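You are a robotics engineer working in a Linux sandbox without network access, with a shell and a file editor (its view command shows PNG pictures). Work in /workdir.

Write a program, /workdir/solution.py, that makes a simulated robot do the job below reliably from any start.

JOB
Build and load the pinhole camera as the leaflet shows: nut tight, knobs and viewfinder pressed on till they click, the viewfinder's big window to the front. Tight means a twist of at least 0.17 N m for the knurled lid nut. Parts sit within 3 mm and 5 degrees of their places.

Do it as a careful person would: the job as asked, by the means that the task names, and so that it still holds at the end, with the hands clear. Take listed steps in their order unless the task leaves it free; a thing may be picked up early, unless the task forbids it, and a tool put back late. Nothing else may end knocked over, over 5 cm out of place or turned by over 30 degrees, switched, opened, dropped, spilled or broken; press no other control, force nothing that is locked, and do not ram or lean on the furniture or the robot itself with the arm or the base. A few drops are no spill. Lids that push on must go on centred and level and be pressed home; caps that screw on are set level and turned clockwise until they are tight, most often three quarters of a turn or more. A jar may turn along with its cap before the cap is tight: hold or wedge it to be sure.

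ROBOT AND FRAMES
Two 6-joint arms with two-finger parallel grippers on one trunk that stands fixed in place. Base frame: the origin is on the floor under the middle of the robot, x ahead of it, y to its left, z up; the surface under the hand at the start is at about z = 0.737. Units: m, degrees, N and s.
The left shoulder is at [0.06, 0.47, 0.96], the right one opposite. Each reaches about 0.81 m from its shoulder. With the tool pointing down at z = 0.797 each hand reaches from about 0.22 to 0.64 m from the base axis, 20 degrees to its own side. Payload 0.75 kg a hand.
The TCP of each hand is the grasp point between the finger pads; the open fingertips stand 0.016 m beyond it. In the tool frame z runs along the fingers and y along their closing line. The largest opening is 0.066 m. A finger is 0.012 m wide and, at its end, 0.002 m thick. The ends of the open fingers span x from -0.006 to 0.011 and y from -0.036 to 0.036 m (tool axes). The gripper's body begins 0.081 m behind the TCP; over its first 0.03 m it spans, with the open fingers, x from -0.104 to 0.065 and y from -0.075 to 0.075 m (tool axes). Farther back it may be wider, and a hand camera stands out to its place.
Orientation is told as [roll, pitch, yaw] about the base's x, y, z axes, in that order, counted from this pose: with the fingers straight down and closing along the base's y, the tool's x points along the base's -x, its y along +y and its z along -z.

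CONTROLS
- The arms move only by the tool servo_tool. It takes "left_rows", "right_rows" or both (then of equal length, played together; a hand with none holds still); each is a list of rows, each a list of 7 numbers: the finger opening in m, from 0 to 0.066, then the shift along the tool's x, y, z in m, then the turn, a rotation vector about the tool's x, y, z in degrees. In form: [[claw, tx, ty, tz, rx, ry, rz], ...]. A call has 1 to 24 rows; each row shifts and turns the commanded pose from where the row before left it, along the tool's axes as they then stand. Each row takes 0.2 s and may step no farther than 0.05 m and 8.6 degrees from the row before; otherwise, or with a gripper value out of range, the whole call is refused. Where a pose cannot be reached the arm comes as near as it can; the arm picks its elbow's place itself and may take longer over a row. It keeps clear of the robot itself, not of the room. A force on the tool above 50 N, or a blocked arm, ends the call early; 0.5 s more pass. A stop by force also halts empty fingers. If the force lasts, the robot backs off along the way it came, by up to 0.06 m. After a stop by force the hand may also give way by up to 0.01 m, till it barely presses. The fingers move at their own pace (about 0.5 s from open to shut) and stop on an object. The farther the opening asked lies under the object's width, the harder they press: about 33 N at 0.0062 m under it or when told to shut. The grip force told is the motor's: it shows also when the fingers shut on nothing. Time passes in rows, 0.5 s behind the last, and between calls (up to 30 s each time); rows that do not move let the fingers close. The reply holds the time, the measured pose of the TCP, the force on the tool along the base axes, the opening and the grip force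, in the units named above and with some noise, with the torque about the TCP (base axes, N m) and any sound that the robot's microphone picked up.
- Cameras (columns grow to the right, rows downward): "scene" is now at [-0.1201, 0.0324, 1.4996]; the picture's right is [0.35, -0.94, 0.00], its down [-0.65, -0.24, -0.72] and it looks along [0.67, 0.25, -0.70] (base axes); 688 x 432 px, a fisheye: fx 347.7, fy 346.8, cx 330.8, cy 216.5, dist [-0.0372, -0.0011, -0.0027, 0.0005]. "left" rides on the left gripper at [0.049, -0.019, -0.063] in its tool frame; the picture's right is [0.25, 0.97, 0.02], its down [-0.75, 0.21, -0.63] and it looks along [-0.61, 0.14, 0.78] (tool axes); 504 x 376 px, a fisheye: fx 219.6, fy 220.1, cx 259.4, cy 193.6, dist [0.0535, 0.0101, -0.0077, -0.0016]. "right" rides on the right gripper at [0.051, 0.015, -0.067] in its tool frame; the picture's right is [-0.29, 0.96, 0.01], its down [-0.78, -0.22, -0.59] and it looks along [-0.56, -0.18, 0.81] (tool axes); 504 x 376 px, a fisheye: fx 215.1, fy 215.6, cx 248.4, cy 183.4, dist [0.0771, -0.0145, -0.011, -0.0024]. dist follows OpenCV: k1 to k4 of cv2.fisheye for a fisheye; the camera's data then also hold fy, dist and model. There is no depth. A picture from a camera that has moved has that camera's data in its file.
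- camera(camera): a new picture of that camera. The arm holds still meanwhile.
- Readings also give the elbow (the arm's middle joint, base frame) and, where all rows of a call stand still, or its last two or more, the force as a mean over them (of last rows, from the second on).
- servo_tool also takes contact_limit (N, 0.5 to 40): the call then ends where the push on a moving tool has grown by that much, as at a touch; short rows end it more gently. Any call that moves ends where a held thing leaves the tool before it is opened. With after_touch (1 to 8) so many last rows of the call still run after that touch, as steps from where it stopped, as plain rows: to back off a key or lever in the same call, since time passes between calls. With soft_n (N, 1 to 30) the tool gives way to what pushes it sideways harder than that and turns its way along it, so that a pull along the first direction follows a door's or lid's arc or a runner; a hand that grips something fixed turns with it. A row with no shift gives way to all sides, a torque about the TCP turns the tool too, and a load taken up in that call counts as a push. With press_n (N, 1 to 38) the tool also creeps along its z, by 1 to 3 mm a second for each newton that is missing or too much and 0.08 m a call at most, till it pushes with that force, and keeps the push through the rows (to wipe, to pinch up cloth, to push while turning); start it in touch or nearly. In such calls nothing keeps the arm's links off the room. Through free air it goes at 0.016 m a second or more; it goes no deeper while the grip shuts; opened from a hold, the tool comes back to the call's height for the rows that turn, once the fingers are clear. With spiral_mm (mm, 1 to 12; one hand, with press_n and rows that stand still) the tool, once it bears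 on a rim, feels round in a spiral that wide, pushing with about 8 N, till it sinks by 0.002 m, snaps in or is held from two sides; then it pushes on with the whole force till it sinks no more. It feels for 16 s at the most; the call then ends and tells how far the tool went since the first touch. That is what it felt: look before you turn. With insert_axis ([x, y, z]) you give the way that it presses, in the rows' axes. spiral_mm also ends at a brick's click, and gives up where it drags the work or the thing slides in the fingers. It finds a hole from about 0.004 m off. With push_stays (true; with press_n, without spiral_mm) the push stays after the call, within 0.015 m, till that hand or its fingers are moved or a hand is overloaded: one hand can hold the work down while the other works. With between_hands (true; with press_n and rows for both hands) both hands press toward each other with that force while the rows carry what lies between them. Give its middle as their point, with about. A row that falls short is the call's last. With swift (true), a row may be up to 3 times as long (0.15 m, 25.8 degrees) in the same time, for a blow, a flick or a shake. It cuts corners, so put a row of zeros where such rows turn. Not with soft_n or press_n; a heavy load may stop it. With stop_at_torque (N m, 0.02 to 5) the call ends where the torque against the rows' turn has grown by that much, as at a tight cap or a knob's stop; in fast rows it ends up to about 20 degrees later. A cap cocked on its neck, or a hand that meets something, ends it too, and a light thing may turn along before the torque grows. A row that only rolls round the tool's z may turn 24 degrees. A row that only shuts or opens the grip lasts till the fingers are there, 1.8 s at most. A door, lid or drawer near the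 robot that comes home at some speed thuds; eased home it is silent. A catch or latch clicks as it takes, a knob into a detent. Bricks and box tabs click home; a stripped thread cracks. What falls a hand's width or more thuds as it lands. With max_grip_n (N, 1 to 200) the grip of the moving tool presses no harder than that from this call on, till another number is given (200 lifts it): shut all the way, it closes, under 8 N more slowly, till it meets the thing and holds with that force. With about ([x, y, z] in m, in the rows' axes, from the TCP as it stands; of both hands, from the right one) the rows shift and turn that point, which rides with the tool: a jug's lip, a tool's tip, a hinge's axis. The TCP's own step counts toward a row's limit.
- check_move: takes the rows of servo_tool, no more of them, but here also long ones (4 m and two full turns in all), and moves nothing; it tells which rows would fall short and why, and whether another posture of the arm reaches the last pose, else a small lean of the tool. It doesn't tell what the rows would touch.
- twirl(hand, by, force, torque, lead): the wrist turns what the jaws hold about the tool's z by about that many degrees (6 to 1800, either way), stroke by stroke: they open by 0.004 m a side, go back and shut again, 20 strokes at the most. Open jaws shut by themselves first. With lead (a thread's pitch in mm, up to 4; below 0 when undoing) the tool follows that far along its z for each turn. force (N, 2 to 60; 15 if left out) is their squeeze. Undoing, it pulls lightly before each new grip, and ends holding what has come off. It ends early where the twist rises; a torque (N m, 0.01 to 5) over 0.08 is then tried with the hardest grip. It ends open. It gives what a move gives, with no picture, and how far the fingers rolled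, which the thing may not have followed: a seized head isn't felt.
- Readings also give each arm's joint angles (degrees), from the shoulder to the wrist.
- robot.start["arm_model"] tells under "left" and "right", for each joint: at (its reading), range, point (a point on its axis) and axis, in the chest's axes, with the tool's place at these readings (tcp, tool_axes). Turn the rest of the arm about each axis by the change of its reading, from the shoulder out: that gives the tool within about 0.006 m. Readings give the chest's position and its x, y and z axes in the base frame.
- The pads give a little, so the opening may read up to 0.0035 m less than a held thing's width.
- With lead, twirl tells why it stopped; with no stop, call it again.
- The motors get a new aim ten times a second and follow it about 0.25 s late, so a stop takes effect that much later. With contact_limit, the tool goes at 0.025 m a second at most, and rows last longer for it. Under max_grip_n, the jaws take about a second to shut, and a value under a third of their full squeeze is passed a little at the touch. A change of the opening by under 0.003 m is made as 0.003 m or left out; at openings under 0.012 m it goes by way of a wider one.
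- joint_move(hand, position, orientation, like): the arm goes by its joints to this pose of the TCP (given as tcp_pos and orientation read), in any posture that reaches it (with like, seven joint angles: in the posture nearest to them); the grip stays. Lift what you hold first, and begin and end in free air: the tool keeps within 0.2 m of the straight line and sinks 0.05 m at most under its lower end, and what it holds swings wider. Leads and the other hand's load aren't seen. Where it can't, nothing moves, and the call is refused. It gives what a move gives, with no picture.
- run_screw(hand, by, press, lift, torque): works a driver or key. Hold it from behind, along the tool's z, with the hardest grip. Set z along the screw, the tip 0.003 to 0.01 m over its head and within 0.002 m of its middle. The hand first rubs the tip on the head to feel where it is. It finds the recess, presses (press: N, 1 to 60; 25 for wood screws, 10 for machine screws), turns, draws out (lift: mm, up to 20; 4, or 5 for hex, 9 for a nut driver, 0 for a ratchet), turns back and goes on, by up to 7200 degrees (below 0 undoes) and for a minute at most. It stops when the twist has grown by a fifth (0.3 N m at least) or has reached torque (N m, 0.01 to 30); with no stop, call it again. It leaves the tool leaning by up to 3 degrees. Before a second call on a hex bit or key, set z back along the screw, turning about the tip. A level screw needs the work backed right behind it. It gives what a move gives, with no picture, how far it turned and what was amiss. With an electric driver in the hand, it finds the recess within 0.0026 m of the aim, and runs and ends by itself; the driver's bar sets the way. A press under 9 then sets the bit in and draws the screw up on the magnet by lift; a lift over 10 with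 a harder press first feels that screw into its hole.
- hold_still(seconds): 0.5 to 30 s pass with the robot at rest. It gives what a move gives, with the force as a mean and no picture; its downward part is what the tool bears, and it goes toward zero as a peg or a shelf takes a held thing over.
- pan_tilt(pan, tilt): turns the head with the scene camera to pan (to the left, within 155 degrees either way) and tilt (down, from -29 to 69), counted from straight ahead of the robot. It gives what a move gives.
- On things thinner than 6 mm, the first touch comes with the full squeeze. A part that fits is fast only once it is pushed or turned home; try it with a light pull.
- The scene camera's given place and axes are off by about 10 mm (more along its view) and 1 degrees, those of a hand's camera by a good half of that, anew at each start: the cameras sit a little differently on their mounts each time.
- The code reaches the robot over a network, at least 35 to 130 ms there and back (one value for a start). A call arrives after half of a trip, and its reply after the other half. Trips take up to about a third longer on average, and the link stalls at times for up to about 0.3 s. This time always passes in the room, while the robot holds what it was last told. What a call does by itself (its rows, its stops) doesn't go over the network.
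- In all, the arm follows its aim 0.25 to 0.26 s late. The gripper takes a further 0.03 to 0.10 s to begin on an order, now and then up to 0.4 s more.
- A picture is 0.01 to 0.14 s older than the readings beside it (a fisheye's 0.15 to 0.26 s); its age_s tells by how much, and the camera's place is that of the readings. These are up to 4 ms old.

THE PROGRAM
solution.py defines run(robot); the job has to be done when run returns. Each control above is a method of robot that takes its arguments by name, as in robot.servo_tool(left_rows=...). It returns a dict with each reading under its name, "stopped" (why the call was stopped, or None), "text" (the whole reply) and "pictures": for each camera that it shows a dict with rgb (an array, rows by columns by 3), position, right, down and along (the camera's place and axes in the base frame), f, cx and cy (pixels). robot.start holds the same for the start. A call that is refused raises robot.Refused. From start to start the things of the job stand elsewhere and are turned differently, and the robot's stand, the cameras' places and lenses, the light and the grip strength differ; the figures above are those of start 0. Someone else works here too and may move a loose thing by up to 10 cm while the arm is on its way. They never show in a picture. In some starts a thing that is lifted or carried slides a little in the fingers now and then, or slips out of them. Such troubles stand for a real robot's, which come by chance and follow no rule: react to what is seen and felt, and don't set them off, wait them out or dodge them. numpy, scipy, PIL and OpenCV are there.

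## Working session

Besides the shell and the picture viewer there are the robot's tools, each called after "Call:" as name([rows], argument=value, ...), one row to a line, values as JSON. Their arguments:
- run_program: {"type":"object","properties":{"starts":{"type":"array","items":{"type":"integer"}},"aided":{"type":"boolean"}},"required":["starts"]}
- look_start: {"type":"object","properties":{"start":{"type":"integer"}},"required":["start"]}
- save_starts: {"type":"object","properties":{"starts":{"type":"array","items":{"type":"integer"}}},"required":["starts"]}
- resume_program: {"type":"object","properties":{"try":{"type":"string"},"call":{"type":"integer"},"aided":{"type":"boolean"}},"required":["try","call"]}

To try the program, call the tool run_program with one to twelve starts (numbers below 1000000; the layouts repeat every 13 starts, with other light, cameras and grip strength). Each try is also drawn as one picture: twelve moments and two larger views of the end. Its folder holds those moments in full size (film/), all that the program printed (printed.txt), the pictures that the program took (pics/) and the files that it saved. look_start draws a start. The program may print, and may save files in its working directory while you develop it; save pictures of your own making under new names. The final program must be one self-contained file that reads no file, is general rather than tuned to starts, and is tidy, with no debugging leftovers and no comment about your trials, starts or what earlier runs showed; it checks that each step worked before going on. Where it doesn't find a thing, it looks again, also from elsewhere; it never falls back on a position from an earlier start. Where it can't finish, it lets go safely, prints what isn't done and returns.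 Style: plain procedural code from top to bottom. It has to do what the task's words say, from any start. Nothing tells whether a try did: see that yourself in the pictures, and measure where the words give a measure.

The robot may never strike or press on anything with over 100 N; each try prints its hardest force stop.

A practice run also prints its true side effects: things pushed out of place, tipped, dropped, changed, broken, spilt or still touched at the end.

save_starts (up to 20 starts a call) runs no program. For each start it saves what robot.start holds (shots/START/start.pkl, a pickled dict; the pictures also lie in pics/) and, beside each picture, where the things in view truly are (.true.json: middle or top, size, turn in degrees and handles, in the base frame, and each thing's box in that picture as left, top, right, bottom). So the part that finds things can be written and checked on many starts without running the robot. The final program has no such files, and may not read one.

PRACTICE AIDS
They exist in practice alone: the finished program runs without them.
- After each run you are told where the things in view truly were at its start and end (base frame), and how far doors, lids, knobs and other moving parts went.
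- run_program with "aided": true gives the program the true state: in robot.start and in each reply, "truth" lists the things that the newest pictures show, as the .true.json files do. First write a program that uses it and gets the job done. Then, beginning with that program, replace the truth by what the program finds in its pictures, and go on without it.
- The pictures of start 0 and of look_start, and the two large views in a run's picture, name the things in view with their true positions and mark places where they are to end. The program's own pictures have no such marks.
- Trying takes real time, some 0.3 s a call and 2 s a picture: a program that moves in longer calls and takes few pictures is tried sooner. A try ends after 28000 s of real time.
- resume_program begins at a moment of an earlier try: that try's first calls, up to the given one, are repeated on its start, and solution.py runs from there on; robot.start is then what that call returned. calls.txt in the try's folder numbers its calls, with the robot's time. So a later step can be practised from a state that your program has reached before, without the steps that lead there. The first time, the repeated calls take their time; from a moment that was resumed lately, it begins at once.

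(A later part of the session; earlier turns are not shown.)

```bash
cd /workdir && cat src/g_find.py
```

```text
# ---------------------------------------------------------------- recognising things in pictures

UPRIGHT, UPSIDE_DOWN = np.eye(4), turn(X * np.pi)
ON_FRONT, ON_BACK, ON_LEFT, ON_RIGHT = (turn(axis * np.pi / 2) for axis in (X, -X, Y, -Y))
RESTS = {       # how each thing may lie on the table, the likeliest way first
    "body": [UPRIGHT, ON_BACK, ON_FRONT], "slide holder": [UPRIGHT], "knob holder": [UPRIGHT], "lid": [UPRIGHT],
    "film": [UPRIGHT, ON_FRONT], "spool": [UPRIGHT, ON_FRONT], "nut": [UPRIGHT, ON_FRONT],
    "knob": [UPSIDE_DOWN, ON_FRONT, turn(X * 64 * DEG)], "second knob": [UPSIDE_DOWN, ON_FRONT, turn(X * 64 * DEG)],
    "finder": [UPRIGHT, ON_LEFT, ON_RIGHT, UPSIDE_DOWN, ON_FRONT, ON_BACK],
    "mask": [ON_BACK], "plate": [ON_BACK], "shutter": [ON_BACK, turn(X * 84.5 * DEG), ON_LEFT],
}
ROUND = ("film", "spool", "nut", "knob", "second knob")
SLIDES = ("mask", "plate", "shutter")
REELS = ("film", "spool")
KNOBS = ("knob", "second knob")
PEGS = {"lid": (-29, 0, 10.5), "body": (0, -2.5, 81)}       # the middles of their brass pegs (mm)
NESTS = {       # what each holder may hold, and where (mm)
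    "slide holder": (SLIDES, [(0, -44, 4), (0, 0, 4), (0, 44, 4)]), "knob holder": (KNOBS, [(-22.3, 0, 4), (22.3, 0, 4)]),
}
LEAFLET_INK = [(-0.17, 0.685, 0.29, 0.025, 0.45), (-0.34, 0.065, 0.1, 0.035, 0.3), (-0.06, 0.12, 0.11, 0.07, 0.6), (0.3, 0.12, 0.165, 0.06, 0.5)]
LEAFLET_INK += [(-0.355 + 0.24 * (k % 4), 0.515 - 0.215 * (k // 4), 0.09, 0.055, ink)   # middle and half size in widths, darkness
                for k, ink in enumerate((0.7, 0.4, 0.4, 0.4, 0.4, 0.4, 0.25, 0.3))]
LEAFLET_LEAN = turn(-X * 30 * DEG)


def find_leaflet(job, views):
    """Place the leaflet, which the arms must keep off, by the pattern of its pictures."""
    u, v = np.mgrid[-0.48:0.49:0.04, 0.015:0.72:0.04].reshape(2, -1)
    ink = sum(dark * np.clip(0.5 + np.minimum(a - np.abs(u - x), b - np.abs(v - y)) / 0.04, 0, 1) for x, y, a, b, dark in LEAFLET_INK)
    board = apply(LEAFLET_LEAN, np.column_stack([u, 0 * u, v]))
    darkness = []
    for view in views:
        light = cv2.GaussianBlur(view["image"].min(2), (0, 0), 2.5) + 0.05
        darkness.append(1 - light / cv2.blur(ndimage.maximum_filter(light, 35), (35, 35)))

    def likeness(guesses):
        x, y, yaw, width = guesses.T[..., None]
        flat = x + 1j * y + np.exp(1j * yaw) * width * (board[:, 0] + 1j * board[:, 1])
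        points = np.stack([flat.real, flat.imag, job["table"] + width * board[:, 2]], -1)
        total = 0
        for view, dark in zip(views, darkness):
            pixels = project(view, points)
            seen = np.minimum(sample(dark, pixels), 0.6) - ink.mean()
            total += np.sum(sample(view["free"], pixels) * seen * (ink - ink.mean()), 1) * (0.3 if view["camera"] == "scene" else 1)
        return total

    spread = np.array([0.015, 0.015, 5 * DEG, 0.015])
    guesses = job["dice"].uniform((0.6, -0.3, -130 * DEG, 0.37), (0.95, 0.3, -50 * DEG, 0.47), (8000, 4))
    if "leaflet" in job["places"]:
        guesses = job["leaflet"] + job["dice"].normal(size=(800, 4)) * spread
    for shrink in (1, 0.6, 0.35, 0.2, 0.1):
        best = guesses[np.argsort(-likeness(guesses))[:int(40 * shrink)]]
        guesses = np.repeat(best, 25, 0) + job["dice"].normal(size=(25 * len(best), 4)) * spread * shrink
    job["leaflet"] = x, y, yaw, _ = best[0]
    job["places"]["leaflet"] = shift(x, y, job["table"]) @ turn(Z * yaw) @ LEAFLET_LEAN
    set_scale(job, job["scale"])


def tones(colours):
    """Brightness and two colour ratios, as logarithms."""
    logs = np.log(np.maximum(colours, 0) + 0.06)
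    return np.stack([logs.mean(-1), logs[..., 0] - logs[..., 1], logs[..., 1] - logs[..., 2]], -1)


def standing_out(view):
    """For each pixel, from 0 to 1: how surely it is other than the bare table, and how sharp an edge runs through it."""
    if "stands_out" not in view:
        tone = tones(cv2.GaussianBlur(view["image"], (0, 0), 1.0))
        bare = (view["free"] > 0) & (np.abs(tone) < (0.7, 0.08, 0.08)).all(2)
        for _ in range(3):
            sums = cv2.GaussianBlur(np.dstack([tone * bare[..., None], bare]).astype(np.float32), (0, 0), 16)
            ground = sums[..., :3] / (sums[..., 3:] + 1e-4)
            differs = np.linalg.norm((tone - ground) / (0.2, 0.08, 0.08), axis=2)
            bare &= tone[..., 0] > ground[..., 0] - 0.08
        slope = np.hypot(*np.gradient(tone[..., 0] - cv2.GaussianBlur(tone[..., 0], (0, 0), 3)))
        sharp = slope / max(3.5 * np.median(slope[bare]), 0.01) - 1
        view["stands_out"] = np.clip([1.25 * (differs - 0.6), 2 * sharp], 0, 1).astype(np.float32)
    return view["stands_out"]


def filled_in(image, radius):
    """An image with its dark patches of up to a radius (in pixels) filled."""
    return cv2.morphologyEx(image, cv2.MORPH_CLOSE, cv2.getStructuringElement(cv2.MORPH_ELLIPSE, (int(radius) * 2 + 1,) * 2))


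def patch_gains(job, view, name, point, cell, count):
    """For a square of a view round a point: its rays, and per paint how much better it explains them than what is known."""
    eye = view["pose"][:3, 3]
    across = unit(np.cross(point - eye, view["pose"][:3, 1]))
    steps = np.arange(-count, count + 1)[:, None] * cell
    points = point + steps * across + steps[:, None] * unit(np.cross(point - eye, across))
    pixels = project(view, points)
    alike = np.exp(-0.5 * np.sum(((tones(sample(view["image"], pixels)) - tones(COLOURS)[:, None, None]) / TONE_SPREADS[:, None, None]) ** 2, -1))
    light = sample(view["image"], pixels).mean(2) + 0.02
    alike[BLACK] = np.maximum(alike[BLACK], light < 0.16)
    thing, sharp = (sample(layer, pixels) for layer in standing_out(view))
    gains = thing * (1.1 + alike) - 1
    dark = 2.6 - 3.3 * light / filled_in(light, 0.02 / cell)
    gains[CHROME] = filled_in(sharp, 0.008 / cell) * 1.4 * alike[CHROME] - 0.6      # chrome shows by its edges
    gains[BLACK] = np.minimum(gains[BLACK], dark)                                   # a wide shade is not black
    depth, paint, _ = (a.reshape(thing.shape) for a in cast_all(view, surroundings(job, name), pixels.reshape(-1, 2)))
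    gains = np.where(np.isfinite(depth), alike - np.take_along_axis(alike, paint[None], 0) - 0.2, gains)
    gains[BLACK] *= np.where(paint == HOLLOW, np.clip(light / 0.06 - 1.7, 0, 1), 1) # nor is the dark of a chamber
    if name == "mask":                                                              # its thin bars blur into the wood behind them
        gains[BLACK] = np.where(np.isin(paint, LIGHT_WOODS), np.minimum(dark, 1), gains[BLACK])
    ways = unit(points - eye)
    hidden = (depth < length(point - eye) - 0.01) & (depth * ways[..., 2] > point[2] - eye[2] + 2 * MM)
    hidden |= np.isinf(depth) & (on_level(view, pixels, view["table"])[..., 0] < PLATFORM[0])
    return ways, (gains * sample(view["free"], pixels) * ~hidden * cell ** 2).astype(np.float32)


def sunk_in_body(job, points):
    """For some points: how far each lies under the body's upper side (-inf beside the body), and whether in a chamber."""
    grid = np.mgrid[-90:91, -50:51].reshape(2, -1).T @ [X, Y] * MM
    depth, paint = (a.reshape(181, 101) for a in cast(job["shapes"]["body"], 50 * Z, unit(grid - 50 * Z)))
    local = apply(inv(job["places"].get("body", np.eye(4))), points)
    cell = tuple(np.clip(local[..., k] / MM + half + 0.5, 0, 2 * half).astype(int) for k, half in enumerate((90, 50)))
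    sunk = 50 - depth[cell] - local[..., 2]
    chambers = ndimage.binary_closing(paint == HOLLOW, np.ones((1, 13)))     # they run on under the stud's bridge
    return sunk, (sunk > 0) & ndimage.binary_dilation(chambers, iterations=2)[cell]


def colour_fit(job, views, name, pose):
    """The area (m2) of the pictures that a thing at a pose explains by its colours, less the area that speaks against it."""
    shape, total = job["shapes"][name], 0.0
    for view in views:
        ways, gains = patch_gains(job, view, name, apply(pose, shape["middle"]), shape["radius"] / 45, 45)
        eye, ways = view["pose"][:3, 3], ways.reshape(-1, 3)
        depth, paint = cast(shape, apply(inv(pose), eye), ways @ pose[:3, :3])
        hit = np.flatnonzero(paint >= 0)
        hit = hit[sunk_in_body(job, eye + ways[hit] * depth[hit, None])[0] < MM]
        total += float(gains.reshape(len(PAINTS), -1)[paint[hit], hit].sum())
    return total


def colour_matches(job, view, name, rest, spot, spread):
    """For each heading, the place near a spot where a thing that rests one way best explains a view, as (area, pose), best first."""
    shape, eye = job["shapes"][name], view["pose"][:3, 3]
    rest = rest @ shift(-shape["middle"])
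    point = np.append(spot[:2], job["table"] - apply(rest, shape["edge_points"])[:, 2].min() + shape["low"][2])
    spare = int(spread / shape["radius"] * 18) + 1
    ways, gains = patch_gains(job, view, name, point, shape["radius"] / 18, 18 + spare)
    matches = []
    for yaw in range(0, 360, 360 if name in ROUND and abs(rest[2, 2]) > 0.9 else 12):
        pose = shift(point) @ turn(Z * yaw * DEG) @ rest
        paint = cast(shape, apply(inv(pose), eye), ways[spare:-spare, spare:-spare].reshape(-1, 3) @ pose[:3, :3])[1].reshape(37, 37)
        areas = sum(cv2.matchTemplate(gains[k], (paint == k).astype(np.float32), cv2.TM_CCORR) for k in {0, *paint[paint >= 0]})
        row, column = np.unravel_index(areas.argmax(), areas.shape)
        way = ways[row + 18, column + 18]
        matches.append((float(areas.max()), shift(eye + way * (point[2] - eye[2]) / way[2] - point) @ pose))
    return sorted(matches, key=lambda match: -match[0])


def spun(pose, angle):
    """A pose turned about the upright through its origin."""
    return moved(pose, np.append(0 * X, angle * Z))


def fit_resting(job, views, name, pose, spread=4):
    """Fit the outline of a thing that rests at about a pose. Adds the area that its colours explain."""
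    tilt = 1.5 if name in SLIDES else 0.1
    found = refit(job, views, name, pose, freedom(pose, (spread, spread, 0.3), (tilt, tilt, 2 * spread)), 0.65, 3)
    return {**found, "area": colour_fit(job, views, name, found["pose"]) / len(views)}


def merit(found):
    return max(found["area"], 0.0) * found["share"] * (found["share"] > SEEN)


def is_possible(job, name, pose):
    """Whether a thing at a pose would keep out of the table and the other things."""
    skin = part_skin(job, name, pose)
    chambered = sunk_in_body(job, skin[:, :3])[1]
    return min(skin[:, 2].min() - job["table"], clearance(job, skin[~chambered], (name, "leaflet"))) > -6 * MM


def recognise(job, views, names, spot, spread):
    """Which of some things rests near a spot in one view or two, and at what pose. None if no one's outline is there."""
    matches, unusual = [], 0.7 if len(views) == 1 else 0.88
    for name in names:
        for rank, rest in enumerate(RESTS[name]):
            area, pose = colour_matches(job, views[0], name, rest, spot, spread)[0]
            matches.append((area, unusual if rank or name in SLIDES else 1.0, name, rest, pose))
    most, best = 80 * MM ** 2, None
    for area, odds, name, rest, pose in sorted(matches, key=lambda match: -match[0] * match[1])[:10]:
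        if area * odds > most:
            closer = colour_matches(job, views[0], name, rest, apply(pose, job["shapes"][name]["middle"]), 8 * MM)
            for _, pose in closer[:20 if name == "finder" else 5]:
                found = fit_resting(job, views, name, pose)
                if odds * merit(found) > most and is_possible(job, name, found["pose"]):
                    most, best = odds * merit(found), {**found, "name": name}
    return best


def surface_points(shape):
    """Points spread evenly over a shape's faces (counted from its middle), their outward directions and their paints."""
    grid, found = np.mgrid[-1:1:90j, -1:1:90j].reshape(2, -1).T * shape["radius"], []
    for out in np.vstack([np.eye(3), -np.eye(3)]):
        ways = unit(grid @ np.array([np.roll(out, 1), np.roll(out, 2)]) - 10 * out)
        depth, paint = cast(shape, shape["middle"] + 10 * out, ways)
        found.append(np.column_stack([10 * out + ways * depth[:, None], 0 * ways + out, paint])[paint >= 0])
    found = np.random.default_rng(0).permutation(np.vstack(found))[:300]
    return found[:, :3], found[:, 3:6], found[:, 6].astype(int)


def turned_over(job, name, pose, axis):
    """A thing's pose after half a turn about one of its own axes through its middle."""
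    middle = job["shapes"][name]["centres"][0] if name in PEGS else job["shapes"][name]["middle"] * (1, 0, 1)
    return pose @ shift(middle) @ turn(axis * np.pi) @ shift(-middle)


def likely_poses(job, views, name, spot, spread, on_body):
    """Poses near a spot, at any tilt and height, at which a thing best explains the colours of several views."""
    shape, dice = job["shapes"][name], job["dice"]
    points, normals, paints = surface_points(shape)
    cell = (spread + shape["radius"] + 0.02) / 100
    patches = [(view["pose"][:3, 3], *patch_gains(job, view, name, spot, cell, 100)) for view in views]
    places, turns, broods = spot + dice.uniform((-1, -1, -0.3), (1, 1, 0.7), (8000, 3)) * spread, Rotation.random(8000, dice), 8000
    for blur, keep in zip(shape["radius"] * np.geomspace(0.2, 0.015, 16), np.geomspace(150, 8, 16).astype(int)):
        axes = turns.as_matrix().transpose(0, 2, 1)
        spots = points @ axes
        places[:, 2] = np.maximum(places[:, 2], job["table"] - 2 * MM - spots[..., 2].min(1))
        afloat = np.clip(-2 * MM - sunk_in_body(job, spots + places[:, None])[0].max(1), 0, 0.1) * on_body
        places[:, 2] -= afloat
        sunk, chambered = sunk_in_body(job, spots + places[:, None])
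        facings = normals @ axes * (sunk < MM)[..., None]
        scores = -0.3 * len(views) * cell ** 2 * np.sum((sunk > MM) & ~chambered, 1) - (afloat >= 0.1)
        for eye, ways, gains in patches:
            seen = (spots + places[:, None] - eye) @ unit([ways[-1, 100] - ways[0, 100], ways[100, -1] - ways[100, 0], ways[100, 100]]).T
            cells = np.clip(seen[..., :2] / seen[..., 2:] * length(spot - eye) / cell + 100.5, 0, 200).astype(int)
            soft = ndimage.gaussian_filter(ndimage.maximum_filter(gains, (1, *[int(blur / cell) + 1] * 2)), (0, blur / cell / 2, blur / cell / 2))
            scores += np.sum(soft[paints, cells[..., 0], cells[..., 1]] * np.maximum(facings @ unit(eye - places)[..., None], 0)[..., 0], 1)
        best = np.arange(broods) * (len(scores) // broods) + scores.reshape(broods, -1).argmax(1)
        best = best[np.argsort(-scores[best])[:keep]]
        poses = [frame(*axes[k], places[k]) @ shift(-shape["middle"]) for k in best]
        steps = dice.normal(size=(20 * keep, 6)) * blur * (np.arange(20 * keep) % 20 > 0)[:, None]
        places, broods = places[best.repeat(20)] + steps[:, :3], keep
        turns = Rotation.from_rotvec(1.5 * steps[:, 3:] / shape["radius"]) * turns[best.repeat(20)]
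    return poses


def recognise_fallen(job, views, names, spot, spread, resting, on_body=False):
    """Which of some things shows near a spot in several views, however it lies or leans, and at what pose. None if none does.

    The best of some resting poses that single views gave is kept unless another pose fits clearly better."""
    least_share, least_merit = (0.55, 20 * MM ** 2) if len(views) > 2 else (SURE, 60 * MM ** 2)
    fits = [(1.2, fit["name"], fit_resting(job, views, fit["name"], fit["pose"])) for fit in resting if fit]
    for name in names:
        for pose in likely_poses(job, views, name, spot, spread, on_body):
            for start in (turned_over(job, name, pose, axis) for axis in (0 * X, X, Y, Z)[:4 if name in ("shutter", "lid") else 1]):
                found = refit(job, views, name, start, freedom(start, (3, 3, 3), (6, 6, 6), job["shapes"][name]["middle"]), 0.65, 2)
                if found["share"] > least_share and is_possible(job, name, found["pose"]):
                    fits.append((1.0, name, {**found, "area": colour_fit(job, views, name, found["pose"]) / len(views)}))
    fits = [(odds * merit(found) * found["share"], {**found, "name": name}) for odds, name, found in fits if merit(found) > least_merit]
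    return max(fits, key=lambda fit: fit[0], default=(0, None))[1]
```

```bash
cd /workdir && cat src/a_geom.py src/b_shapes.py src/c_vision.py
```

```text
import cv2
import numpy as np
from scipy import ndimage
from scipy.optimize import least_squares, linear_sum_assignment
from scipy.spatial.distance import cdist
from scipy.spatial.transform import Rotation

MM = 0.001
DEG = np.pi / 180
X, Y, Z = np.eye(3)
HANDS = ("left", "right")
OTHER = {"left": "right", "right": "left"}


# ---------------------------------------------------------------- poses (4 x 4 matrices)

def unit(v):
    v = np.asarray(v, float)
    return v / np.maximum(np.linalg.norm(v, axis=-1, keepdims=True), 1e-12)


def length(v):
    return float(np.linalg.norm(v))


def shift(x, y=None, z=None):
    pose = np.eye(4)
    pose[:3, 3] = x if y is None else (x, y, z)
    return pose


def turn(vector):
    pose = np.eye(4)
    pose[:3, :3] = cv2.Rodrigues(np.array(vector, float))[0]
    return pose


def frame(x_axis, y_axis, z_axis, origin):
    pose = np.eye(4)
    pose[:3] = np.column_stack([x_axis, y_axis, z_axis, origin])
    return pose


def inv(pose):
    back = np.eye(4)
    back[:3, :3] = pose[:3, :3].T
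    back[:3, 3] = -pose[:3, :3].T @ pose[:3, 3]
    return back


def apply(pose, points):
    return np.asarray(points) @ pose[:3, :3].T + pose[:3, 3]


def moved(pose, step):
    """The pose shifted by step[:3] and turned about its own origin by step[3:], in outer axes."""
    new = turn(step[3:]) @ pose
    new[:3, 3] = pose[:3, 3] + step[:3]
    return new


def gap(pose, goal):
    """The step that takes pose to goal."""
    spin = Rotation.from_matrix(goal[:3, :3] @ pose[:3, :3].T).as_rotvec()
    return np.concatenate([goal[:3, 3] - pose[:3, 3], spin])


def angle_between(a, b):
    return float(np.arccos(np.clip(unit(a) @ unit(b), -1, 1)))


def heading(v):
    return float(np.arctan2(v[1], v[0]))


def wrap(angle):
    return (angle + np.pi) % (2 * np.pi) - np.pi


# ---------------------------------------------------------------- the kit's shapes, in mm at nominal size

PAINTS = {                      # colour relative to the table top
    "table": (0.92, 0.92, 0.92), "wood": (0.44, 0.32, 0.23), "hollow": (0.06, 0.04, 0.02), "brass": (0.6, 0.43, 0.12),
    "pale": (0.73, 0.6, 0.47), "steel": (0.25, 0.24, 0.24), "black": (0.18, 0.18, 0.18), "yellow": (0.79, 0.62, 0.14),
    "green": (0.25, 0.4, 0.29), "red": (0.5, 0.19, 0.17), "beech": (0.86, 0.71, 0.53), "oak": (0.68, 0.54, 0.37),
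    "chrome": (0.7, 0.7, 0.7), "polished": (0.55, 0.38, 0.1), "shade": (0.26, 0.18, 0.08), "print": (0.6, 0.55, 0.5),
}
COLOURS = np.array(list(PAINTS.values()))
BLACK, HOLLOW, RED, CHROME, *LIGHT_WOODS = (list(PAINTS).index(paint) for paint in ("black", "hollow", "red", "chrome", "oak", "beech"))
GLOSSY = [list(PAINTS).index(paint) for paint in ("chrome", "polished", "print")] + LIGHT_WOODS     # these may look dark or light
TONE_SPREADS = np.array([(0.6, 0.12 + 0.2 * (r - g) / r, 0.12 + 0.3 * (g - b) / g) for r, g, b in COLOURS])
TONE_SPREADS[[RED, *GLOSSY[:3]]] = (0.6, 0.25, 0.3), (1.2, 0.2, 0.2), (1.5, 0.25, 0.5), (1.0, 0.3, 0.4)
EDGE_NOISE = 0.35               # pixels
SEEN, SURE = 0.45, 0.65         # shares of an outline that have to be found
TOP = 72.0                      # the body's rim
FLOOR = 5.3                     # of the body's chambers
LID = 8.0                       # the lid's thickness


def box(x0, x1, y0, y1, z0, z1, paint):
    return [(None, (x0, y0, z0), (x1, y1, z1), paint)]


def rod(x, y, radius, z0, z1, paint):
    return [(2, (x - radius, y - radius, z0), (x + radius, y + radius, z1), paint)]


def boss(z, radius, y0, y1, paint):
    return [(1, (-radius, y0, z - radius), (radius, y1, z + radius), paint)]


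def opening(x0, x1, y0, y1, paint="hollow", layer=1):
    return box(x0, x1, y0, y1, TOP - 1, TOP + 0.02 * layer, paint)


def lid_hole(x, y, radius):
    return rod(x, y, radius, -0.02, LID + 0.02, "shade")


def mirrored(solids):
    return solids + [(axis, (-hi[0], *lo[1:]), (-lo[0], *hi[1:]), paint) for axis, lo, hi, paint in solids]


REEL_ENDS = rod(0, 0, 12.45, 0, 2, "black") + rod(0, 0, 12.45, 60, 62, "black") + rod(0, 0, 5.3, 61, 62.02, "hollow")
SOLIDS = {
    "body": box(-75, 75, -28, 28, 1.4, TOP, "wood") + opening(-33, 33, -22.9, -7.15) + opening(-33, 33, 2.15, 23)
    + rod(0, -2.5, 2.9, TOP, 90.1, "brass") + box(31, 65.4, -28.3, -27, 15.4, 27.4, "brass")
    + mirrored(opening(42.6, 69.67, -7.5, 19.5) + opening(32, 42, 15.15, 23) + opening(41, 43, 15.15, 19.5)
               + opening(32, 35.56, 7.55, 11.47) + rod(56.35, -18.2, 1.8, TOP, 77.7, "brass")
               + opening(15.5, 19.1, -22.9, -17, "steel", 2) + opening(12.45, 16, -20.05, -17, "steel", 2)
               + box(14.1, 18, -35.8, -28, 16.1, 62.2, "pale") + box(10.6, 15, -35.8, -33.1, 16.1, 62.2, "pale")),
    "film": REEL_ENDS + rod(0, 0, 11.7, 2, 60, "yellow") + rod(0, 0, 11.8, 21.5, 40.5, "green"),
    "spool": REEL_ENDS + rod(0, 0, 6.4, 2, 60, "black"),
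    "mask": mirrored(box(28.4, 35, -1.5, 1.5, 0, 64, "black")) + box(-35, 35, -1.5, 1.5, 60.5, 64, "black")
    + box(-35, 35, -1.5, 1.5, 0, 3.5, "black"),
    "plate": box(-15, 15, -0.8, 0.8, 0, 64, "brass") + boss(32, 5.8, -1, 1, "black"),
    "shutter": box(-13, 13, -2, 2, 0, 68, "red") + boss(51.6, 3.8, -7, -2, "brass"),
    "lid": box(-75, 75, -28, 28, 0, LID, "beech") + rod(-29, 0, 3.3, LID, 13, "brass") + lid_hole(0, -2.55, 3.2)
    + mirrored(lid_hole(56, 5.85, 3.5) + lid_hole(56, -18.1, 2.55)),
    "nut": rod(0, 0, 10.85, 0, 11, "polished") + rod(0, 0, 3.2, -0.02, 11.02, "hollow"),
    "knob": rod(0, 0, 3.2, 0, 15, "chrome") + rod(0, 0, 7, 15, 17.7, "black") + rod(0, 0, 10.85, 17.7, 28, "black"),
    "finder": box(-8.85, 8.85, -13, 13, 7.7, 21, "chrome") + box(-8.8, 8.8, -12.9, 12.9, 0, 7.7, "chrome")
    + box(-7.5, 7.5, -13.2, -12, 8.8, 19.3, "black") + boss(13.8, 3.1, 12, 13.2, "black"),
    "slide holder": box(-45, 45, -62, 62, 0, 16, "oak"),
    "knob holder": box(-42, 42, -18, 18, 0, 18, "oak"),
}
SOLIDS["second knob"] = SOLIDS["knob"]


def make_shape(solids, scale):
    """Solids in metres (boxes, and rods along an axis), with points along all their edges."""
    solids = [(axis, np.array(lo) * scale * MM, np.array(hi) * scale * MM, list(PAINTS).index(p)) for axis, lo, hi, p in solids]
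    lows, highs = np.array([s[1] for s in solids]), np.array([s[2] for s in solids])
    low, high = lows.min(0), highs.max(0)
    spacing = float(np.clip(length(high - low) / 80, 0.8 * MM, 2 * MM))
    points, ways = [], []
    for axis, lo, hi, _ in solids:
        if axis is not None:
            along, radius = np.eye(3)[axis], (hi[0] - lo[0]) / 2
            a = np.linspace(0, 2 * np.pi, max(12, int(2 * np.pi * radius / spacing)), endpoint=False)[:, None]
            out = np.cos(a) * X + np.sin(a) * np.cross(along, X)
            for sign in (-1, 1):
                points.append((lo + hi + sign * along * (hi - lo)) / 2 + radius * out)
                ways.append(np.cross(along, out))
            continue
        for k in range(3):
            count = int(np.ceil((hi[k] - lo[k]) / spacing))
            for first in (lo, hi):
                for second in (lo, hi):
                    p = np.zeros((count, 3))
                    p[:, k] = lo[k] + (np.arange(count) + 0.5) / count * (hi[k] - lo[k])
                    p[:, k - 1], p[:, k - 2] = first[k - 1], second[k - 2]
                    points.append(p)
                    ways.append(np.tile(np.eye(3)[k], (count, 1)))
    return {"solids": solids, "low": low, "high": high, "middle": (low + high) / 2, "radius": length(high - low) / 2 + MM,
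            "centres": (lows + highs) / 2, "halves": (highs - lows) / 2, "round": np.array([s[0] == 2 for s in solids]),
            "spacing": spacing, "edge_points": np.vstack(points), "edge_ways": np.vstack(ways)}
# ---------------------------------------------------------------- cameras and ray casting

def project(view, points):
    """Pixels of points in a fisheye view."""
    p = apply(inv(view["pose"]), points)
    off = np.hypot(p[..., 0], p[..., 1]) + 1e-12
    angle = np.arctan2(off, p[..., 2])
    bent = angle * np.polyval([*view["dist"][::-1], 1], np.minimum(angle, 1.4) ** 2) / off
    return np.stack([view["cx"] + view["f"] * bent * p[..., 0], view["cy"] + view["fy"] * bent * p[..., 1]], -1)


def rays(view, pixels):
    """Directions in which the pixels of a view look."""
    pixels = np.asarray(pixels, float)
    x = (pixels[..., 0] - view["cx"]) / view["f"]
    y = (pixels[..., 1] - view["cy"]) / view["fy"]
    bent = np.hypot(x, y) + 1e-12
    table = np.linspace(0, 1.4, 300)
    angle = np.interp(bent, table * np.polyval([*view["dist"][::-1], 1], table ** 2), table)
    side = np.sin(angle) / bent
    return np.stack([x * side, y * side, np.cos(angle)], -1) @ view["pose"][:3, :3].T


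def on_level(view, pixels, height):
    """Where the pixels' rays meet a level plane."""
    eye, way = view["pose"][:3, 3], rays(view, pixels)
    return eye + way * ((height - eye[2]) / np.minimum(way[..., 2:], -1e-3))


def sample(image, pixels):
    pixels = np.asarray(pixels, np.float32)
    flat = pixels.ndim == 2
    values = cv2.remap(image, pixels[None] if flat else pixels, None, cv2.INTER_LINEAR, borderMode=cv2.BORDER_CONSTANT)
    return values[0] if flat else values


def cast(shape, eye, ways):
    """Distance and paint of the first solid of a shape that each ray meets (inf and -1 for none)."""
    depth = np.full(len(ways), np.inf)
    paint = np.full(len(ways), -1)
    w = np.where(np.abs(ways) < 1e-9, 1e-9, ways).T.copy()
    for axis, low, high, colour in shape["solids"]:
        near, far = -np.inf, np.inf
        for k in range(3) if axis is None else [axis]:
            a, b = (low[k] - eye[k]) / w[k], (high[k] - eye[k]) / w[k]
            near, far = np.maximum(near, np.minimum(a, b)), np.minimum(far, np.maximum(a, b))
        if axis is not None:
            e, k = eye - (low + high) / 2, 3 - axis
            flat = w[0] ** 2 + w[k] ** 2
            middle = -(e[0] * w[0] + e[k] * w[k]) / flat
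            square = middle ** 2 - (e[0] ** 2 + e[k] ** 2 - (high[0] - low[0]) ** 2 / 4) / flat
            half = np.where(square > 0, np.sqrt(np.abs(square)), -1.0)
            near, far = np.maximum(near, middle - half), np.minimum(far, middle + half)
        hit = (near < far) & (near > 0) & (near < depth)
        depth[hit], paint[hit] = near[hit], colour
    return depth, paint


def cast_all(view, placed, pixels):
    """Distance, paint and number of the nearest of several (shape, pose) pairs at each pixel."""
    eye, ways = view["pose"][:3, 3], rays(view, pixels)
    depth = np.full(len(ways), np.inf)
    paint = np.zeros(len(ways), int)
    owner = np.full(len(ways), -1)
    for number, (shape, pose) in enumerate(placed):
        middle = apply(pose, shape["middle"]) - eye
        close = np.flatnonzero(middle @ middle - (ways @ middle) ** 2 < shape["radius"] ** 2)
        if len(close):
            d, p = cast(shape, apply(inv(pose), eye), ways[close] @ pose[:3, :3])
            nearer = d < depth[close]
            depth[close[nearer]], paint[close[nearer]], owner[close[nearer]] = d[nearer], p[nearer], number
    return depth, paint, owner


# ---------------------------------------------------------------- fitting a shape to the edges in a picture

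def outline(view, shape, pose, others):
    """The edge points of a shape that should show in a view: points, picture normals, colour steps (zero for any)."""
    eye = apply(inv(pose), view["pose"][:3, 3])
    points, along = [shape["edge_points"]], [shape["edge_ways"]]
    for axis, low, high, _ in shape["solids"]:
        centre, radius = (low[:2] + high[:2]) / 2, (high[0] - low[0]) / 2
        away = length(eye[:2] - centre)
        heights = np.arange(low[2] + shape["spacing"] / 2, high[2], shape["spacing"])
        if axis == 2 and away > radius and len(heights):
            for sign in (-1, 1):
                a = heading(eye[:2] - centre) + sign * np.arccos(radius / away)
                points.append(np.append(centre + radius * np.array([np.cos(a), np.sin(a)]), 0) + heights[:, None] * Z)
                along.append(np.tile(Z, (len(heights), 1)))
    points, along = np.vstack(points), np.vstack(along)
    pixels = project(view, apply(pose, points))
    normals = unit(project(view, apply(pose, points + 1e-4 * along)) - pixels)[:, ::-1] * (1, -1)
    fingers = ndimage.map_coordinates(view["fingers"], pixels.T[::-1], order=0, cval=np.inf)
    free = (sample(view["free"], pixels) > 0.99) & (fingers > np.linalg.norm(points - eye, axis=1) + 3 * MM)
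    points, pixels, normals = points[free], pixels[free], normals[free]
    n = len(points)
    probes = np.vstack([pixels + k * normals for k in (-0.02, 0.02, -1.3, 1.3)])
    depth, paint, _ = (a.reshape(4, n) for a in cast_all(view, [(shape, pose), *others], probes))
    own = np.abs(depth[:2].min(0) - np.linalg.norm(points - eye, axis=1)) < 0.7 * MM
    step = COLOURS[paint[1]] - COLOURS[paint[0]]
    unknown = np.isin(paint[:2], GLOSSY).any(0) & ((np.linalg.norm(step, axis=1) < 0.62) | (paint[:2] == 0).any(0))
    unknown |= np.isfinite(fingers[free]) | ((paint[:2] == 0).sum(0) == 1) & ~in_work_area(on_level(view, pixels, view["table"]))
    shows = own & (unknown | (np.linalg.norm(step, axis=1) > 0.12)) & (paint[0] == paint[2]) & (paint[1] == paint[3])
    return points[shows], normals[shows], np.where(unknown[:, None], 0, step)[shows]


def edge_peaks(view, pixels, normals, steps, reach):
    """Along each normal, the places (in pixels) and strengths of colour steps like the expected one."""
    offsets = np.arange(-reach - 1.5, reach + 1.75, 0.5)
    path = pixels[:, None] + offsets[:, None] * normals[:, None]
    sideways = (normals[:, ::-1] * (1, -1))[:, None]
    colour = sum(sample(view["image"], path + k * sideways) for k in (-1.2, 0, 1.2)) / 3
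    slope = colour[:, 4:] + colour[:, 3:-1] - colour[:, 1:-3] - colour[:, :-4]
    size, whole = np.linalg.norm(steps, axis=1)[:, None], np.linalg.norm(slope, axis=2) + 1e-6
    match = np.where(size > 0, np.einsum("nkc,nc->nk", slope, steps) / np.maximum(size, 1e-6), whole)
    alike = np.clip(match / whole, 0, 1)[:, 1:-1]
    before, here, after = match[:, :-2], match[:, 1:-1], match[:, 2:]
    peak = (here > before) & (here >= after) & (sample(view["free"], path)[:, 3:-3] > 0.99)
    place = offsets[3:-3] + np.clip(0.25 * (after - before) / np.maximum(2 * here - before - after, 1e-9), -0.25, 0.25)
    strength = np.clip(np.where(size > 0, (here - 0.04) / (0.6 * size + 1e-6), (here - 0.07) / 0.2), 0, 1) * alike ** 2 * peak
    best = np.argsort(-strength, axis=1)[:, :4]
    return np.take_along_axis(place, best, 1), np.take_along_axis(strength, best, 1)


def measure_edges(view, shape, pose, others, reach):
    """For each point of the outline: the edges near it, their strengths, and how it moves with the pose."""
    points, normals, steps = outline(view, shape, pose, others)
    if not len(points):
        return np.zeros((0, 4)), np.zeros((0, 4)), np.zeros((0, 6))
    world = apply(pose, points)
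    pixels = project(view, world)
    pull = np.column_stack([np.sum((project(view, world + 1e-5 * e) - pixels) * normals, 1) / 1e-5 for e in (X, Y, Z)])
    return *edge_peaks(view, pixels, normals, steps, reach), np.hstack([pull, np.cross(world - pose[:3, 3], pull)])


def fit_edges(views, shape, pose, freedom, others=(), reaches=(8, 4, 2), centre=None):
    """Fit a shape's pose to views. The columns of freedom are the steps (one sigma each) it may take from centre.

    Gives the pose, the share of the outline that was found, and the information matrix of the fit."""
    centre = pose if centre is None else centre
    amount = np.linalg.lstsq(freedom, gap(centre, pose), rcond=None)[0]
    found = {"pose": pose, "share": 0.0, "count": 0, "information": np.zeros((6, 6))}
    for reach in reaches:
        place, strength, full = (np.vstack(a) for a in zip(*(measure_edges(v, shape, pose, others, reach) for v in views)))
        if len(place) < 12:
            return {**found, "share": 0.0}
        slopes = full @ freedom
        worth = min(1.0, 150 / len(place)) / EDGE_NOISE ** 2
        change = np.zeros(len(amount))
        for width in reach * np.array([0.8, 0.6, 0.45, 0.35, 0.3, 0.3]):
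            miss = place - (slopes @ change)[:, None]
            vote = strength * np.exp(-0.5 * (miss / width) ** 2)
            total = vote.sum(1)
            target = (vote * place).sum(1) / (total + 1e-9)
            weight = total / (total + 0.3) * worth / max(1.0, width) ** 2
            normal_matrix = slopes.T @ (slopes * weight[:, None]) + np.eye(len(amount))
            change = np.linalg.solve(normal_matrix, slopes.T @ (weight * target) - amount)
        amount = amount + change
        pose = moved(centre, freedom @ amount)
        miss = place - (slopes @ change)[:, None]
        hit = (np.minimum(2.5 * strength, 1) * np.exp(-0.5 * (miss / (0.8 if len(views) == 1 else 1.2)) ** 2)).max(1)
        found = {"pose": pose, "share": float(hit.mean()), "count": len(place), "information": full.T @ (full * weight[:, None])}
    return found
```

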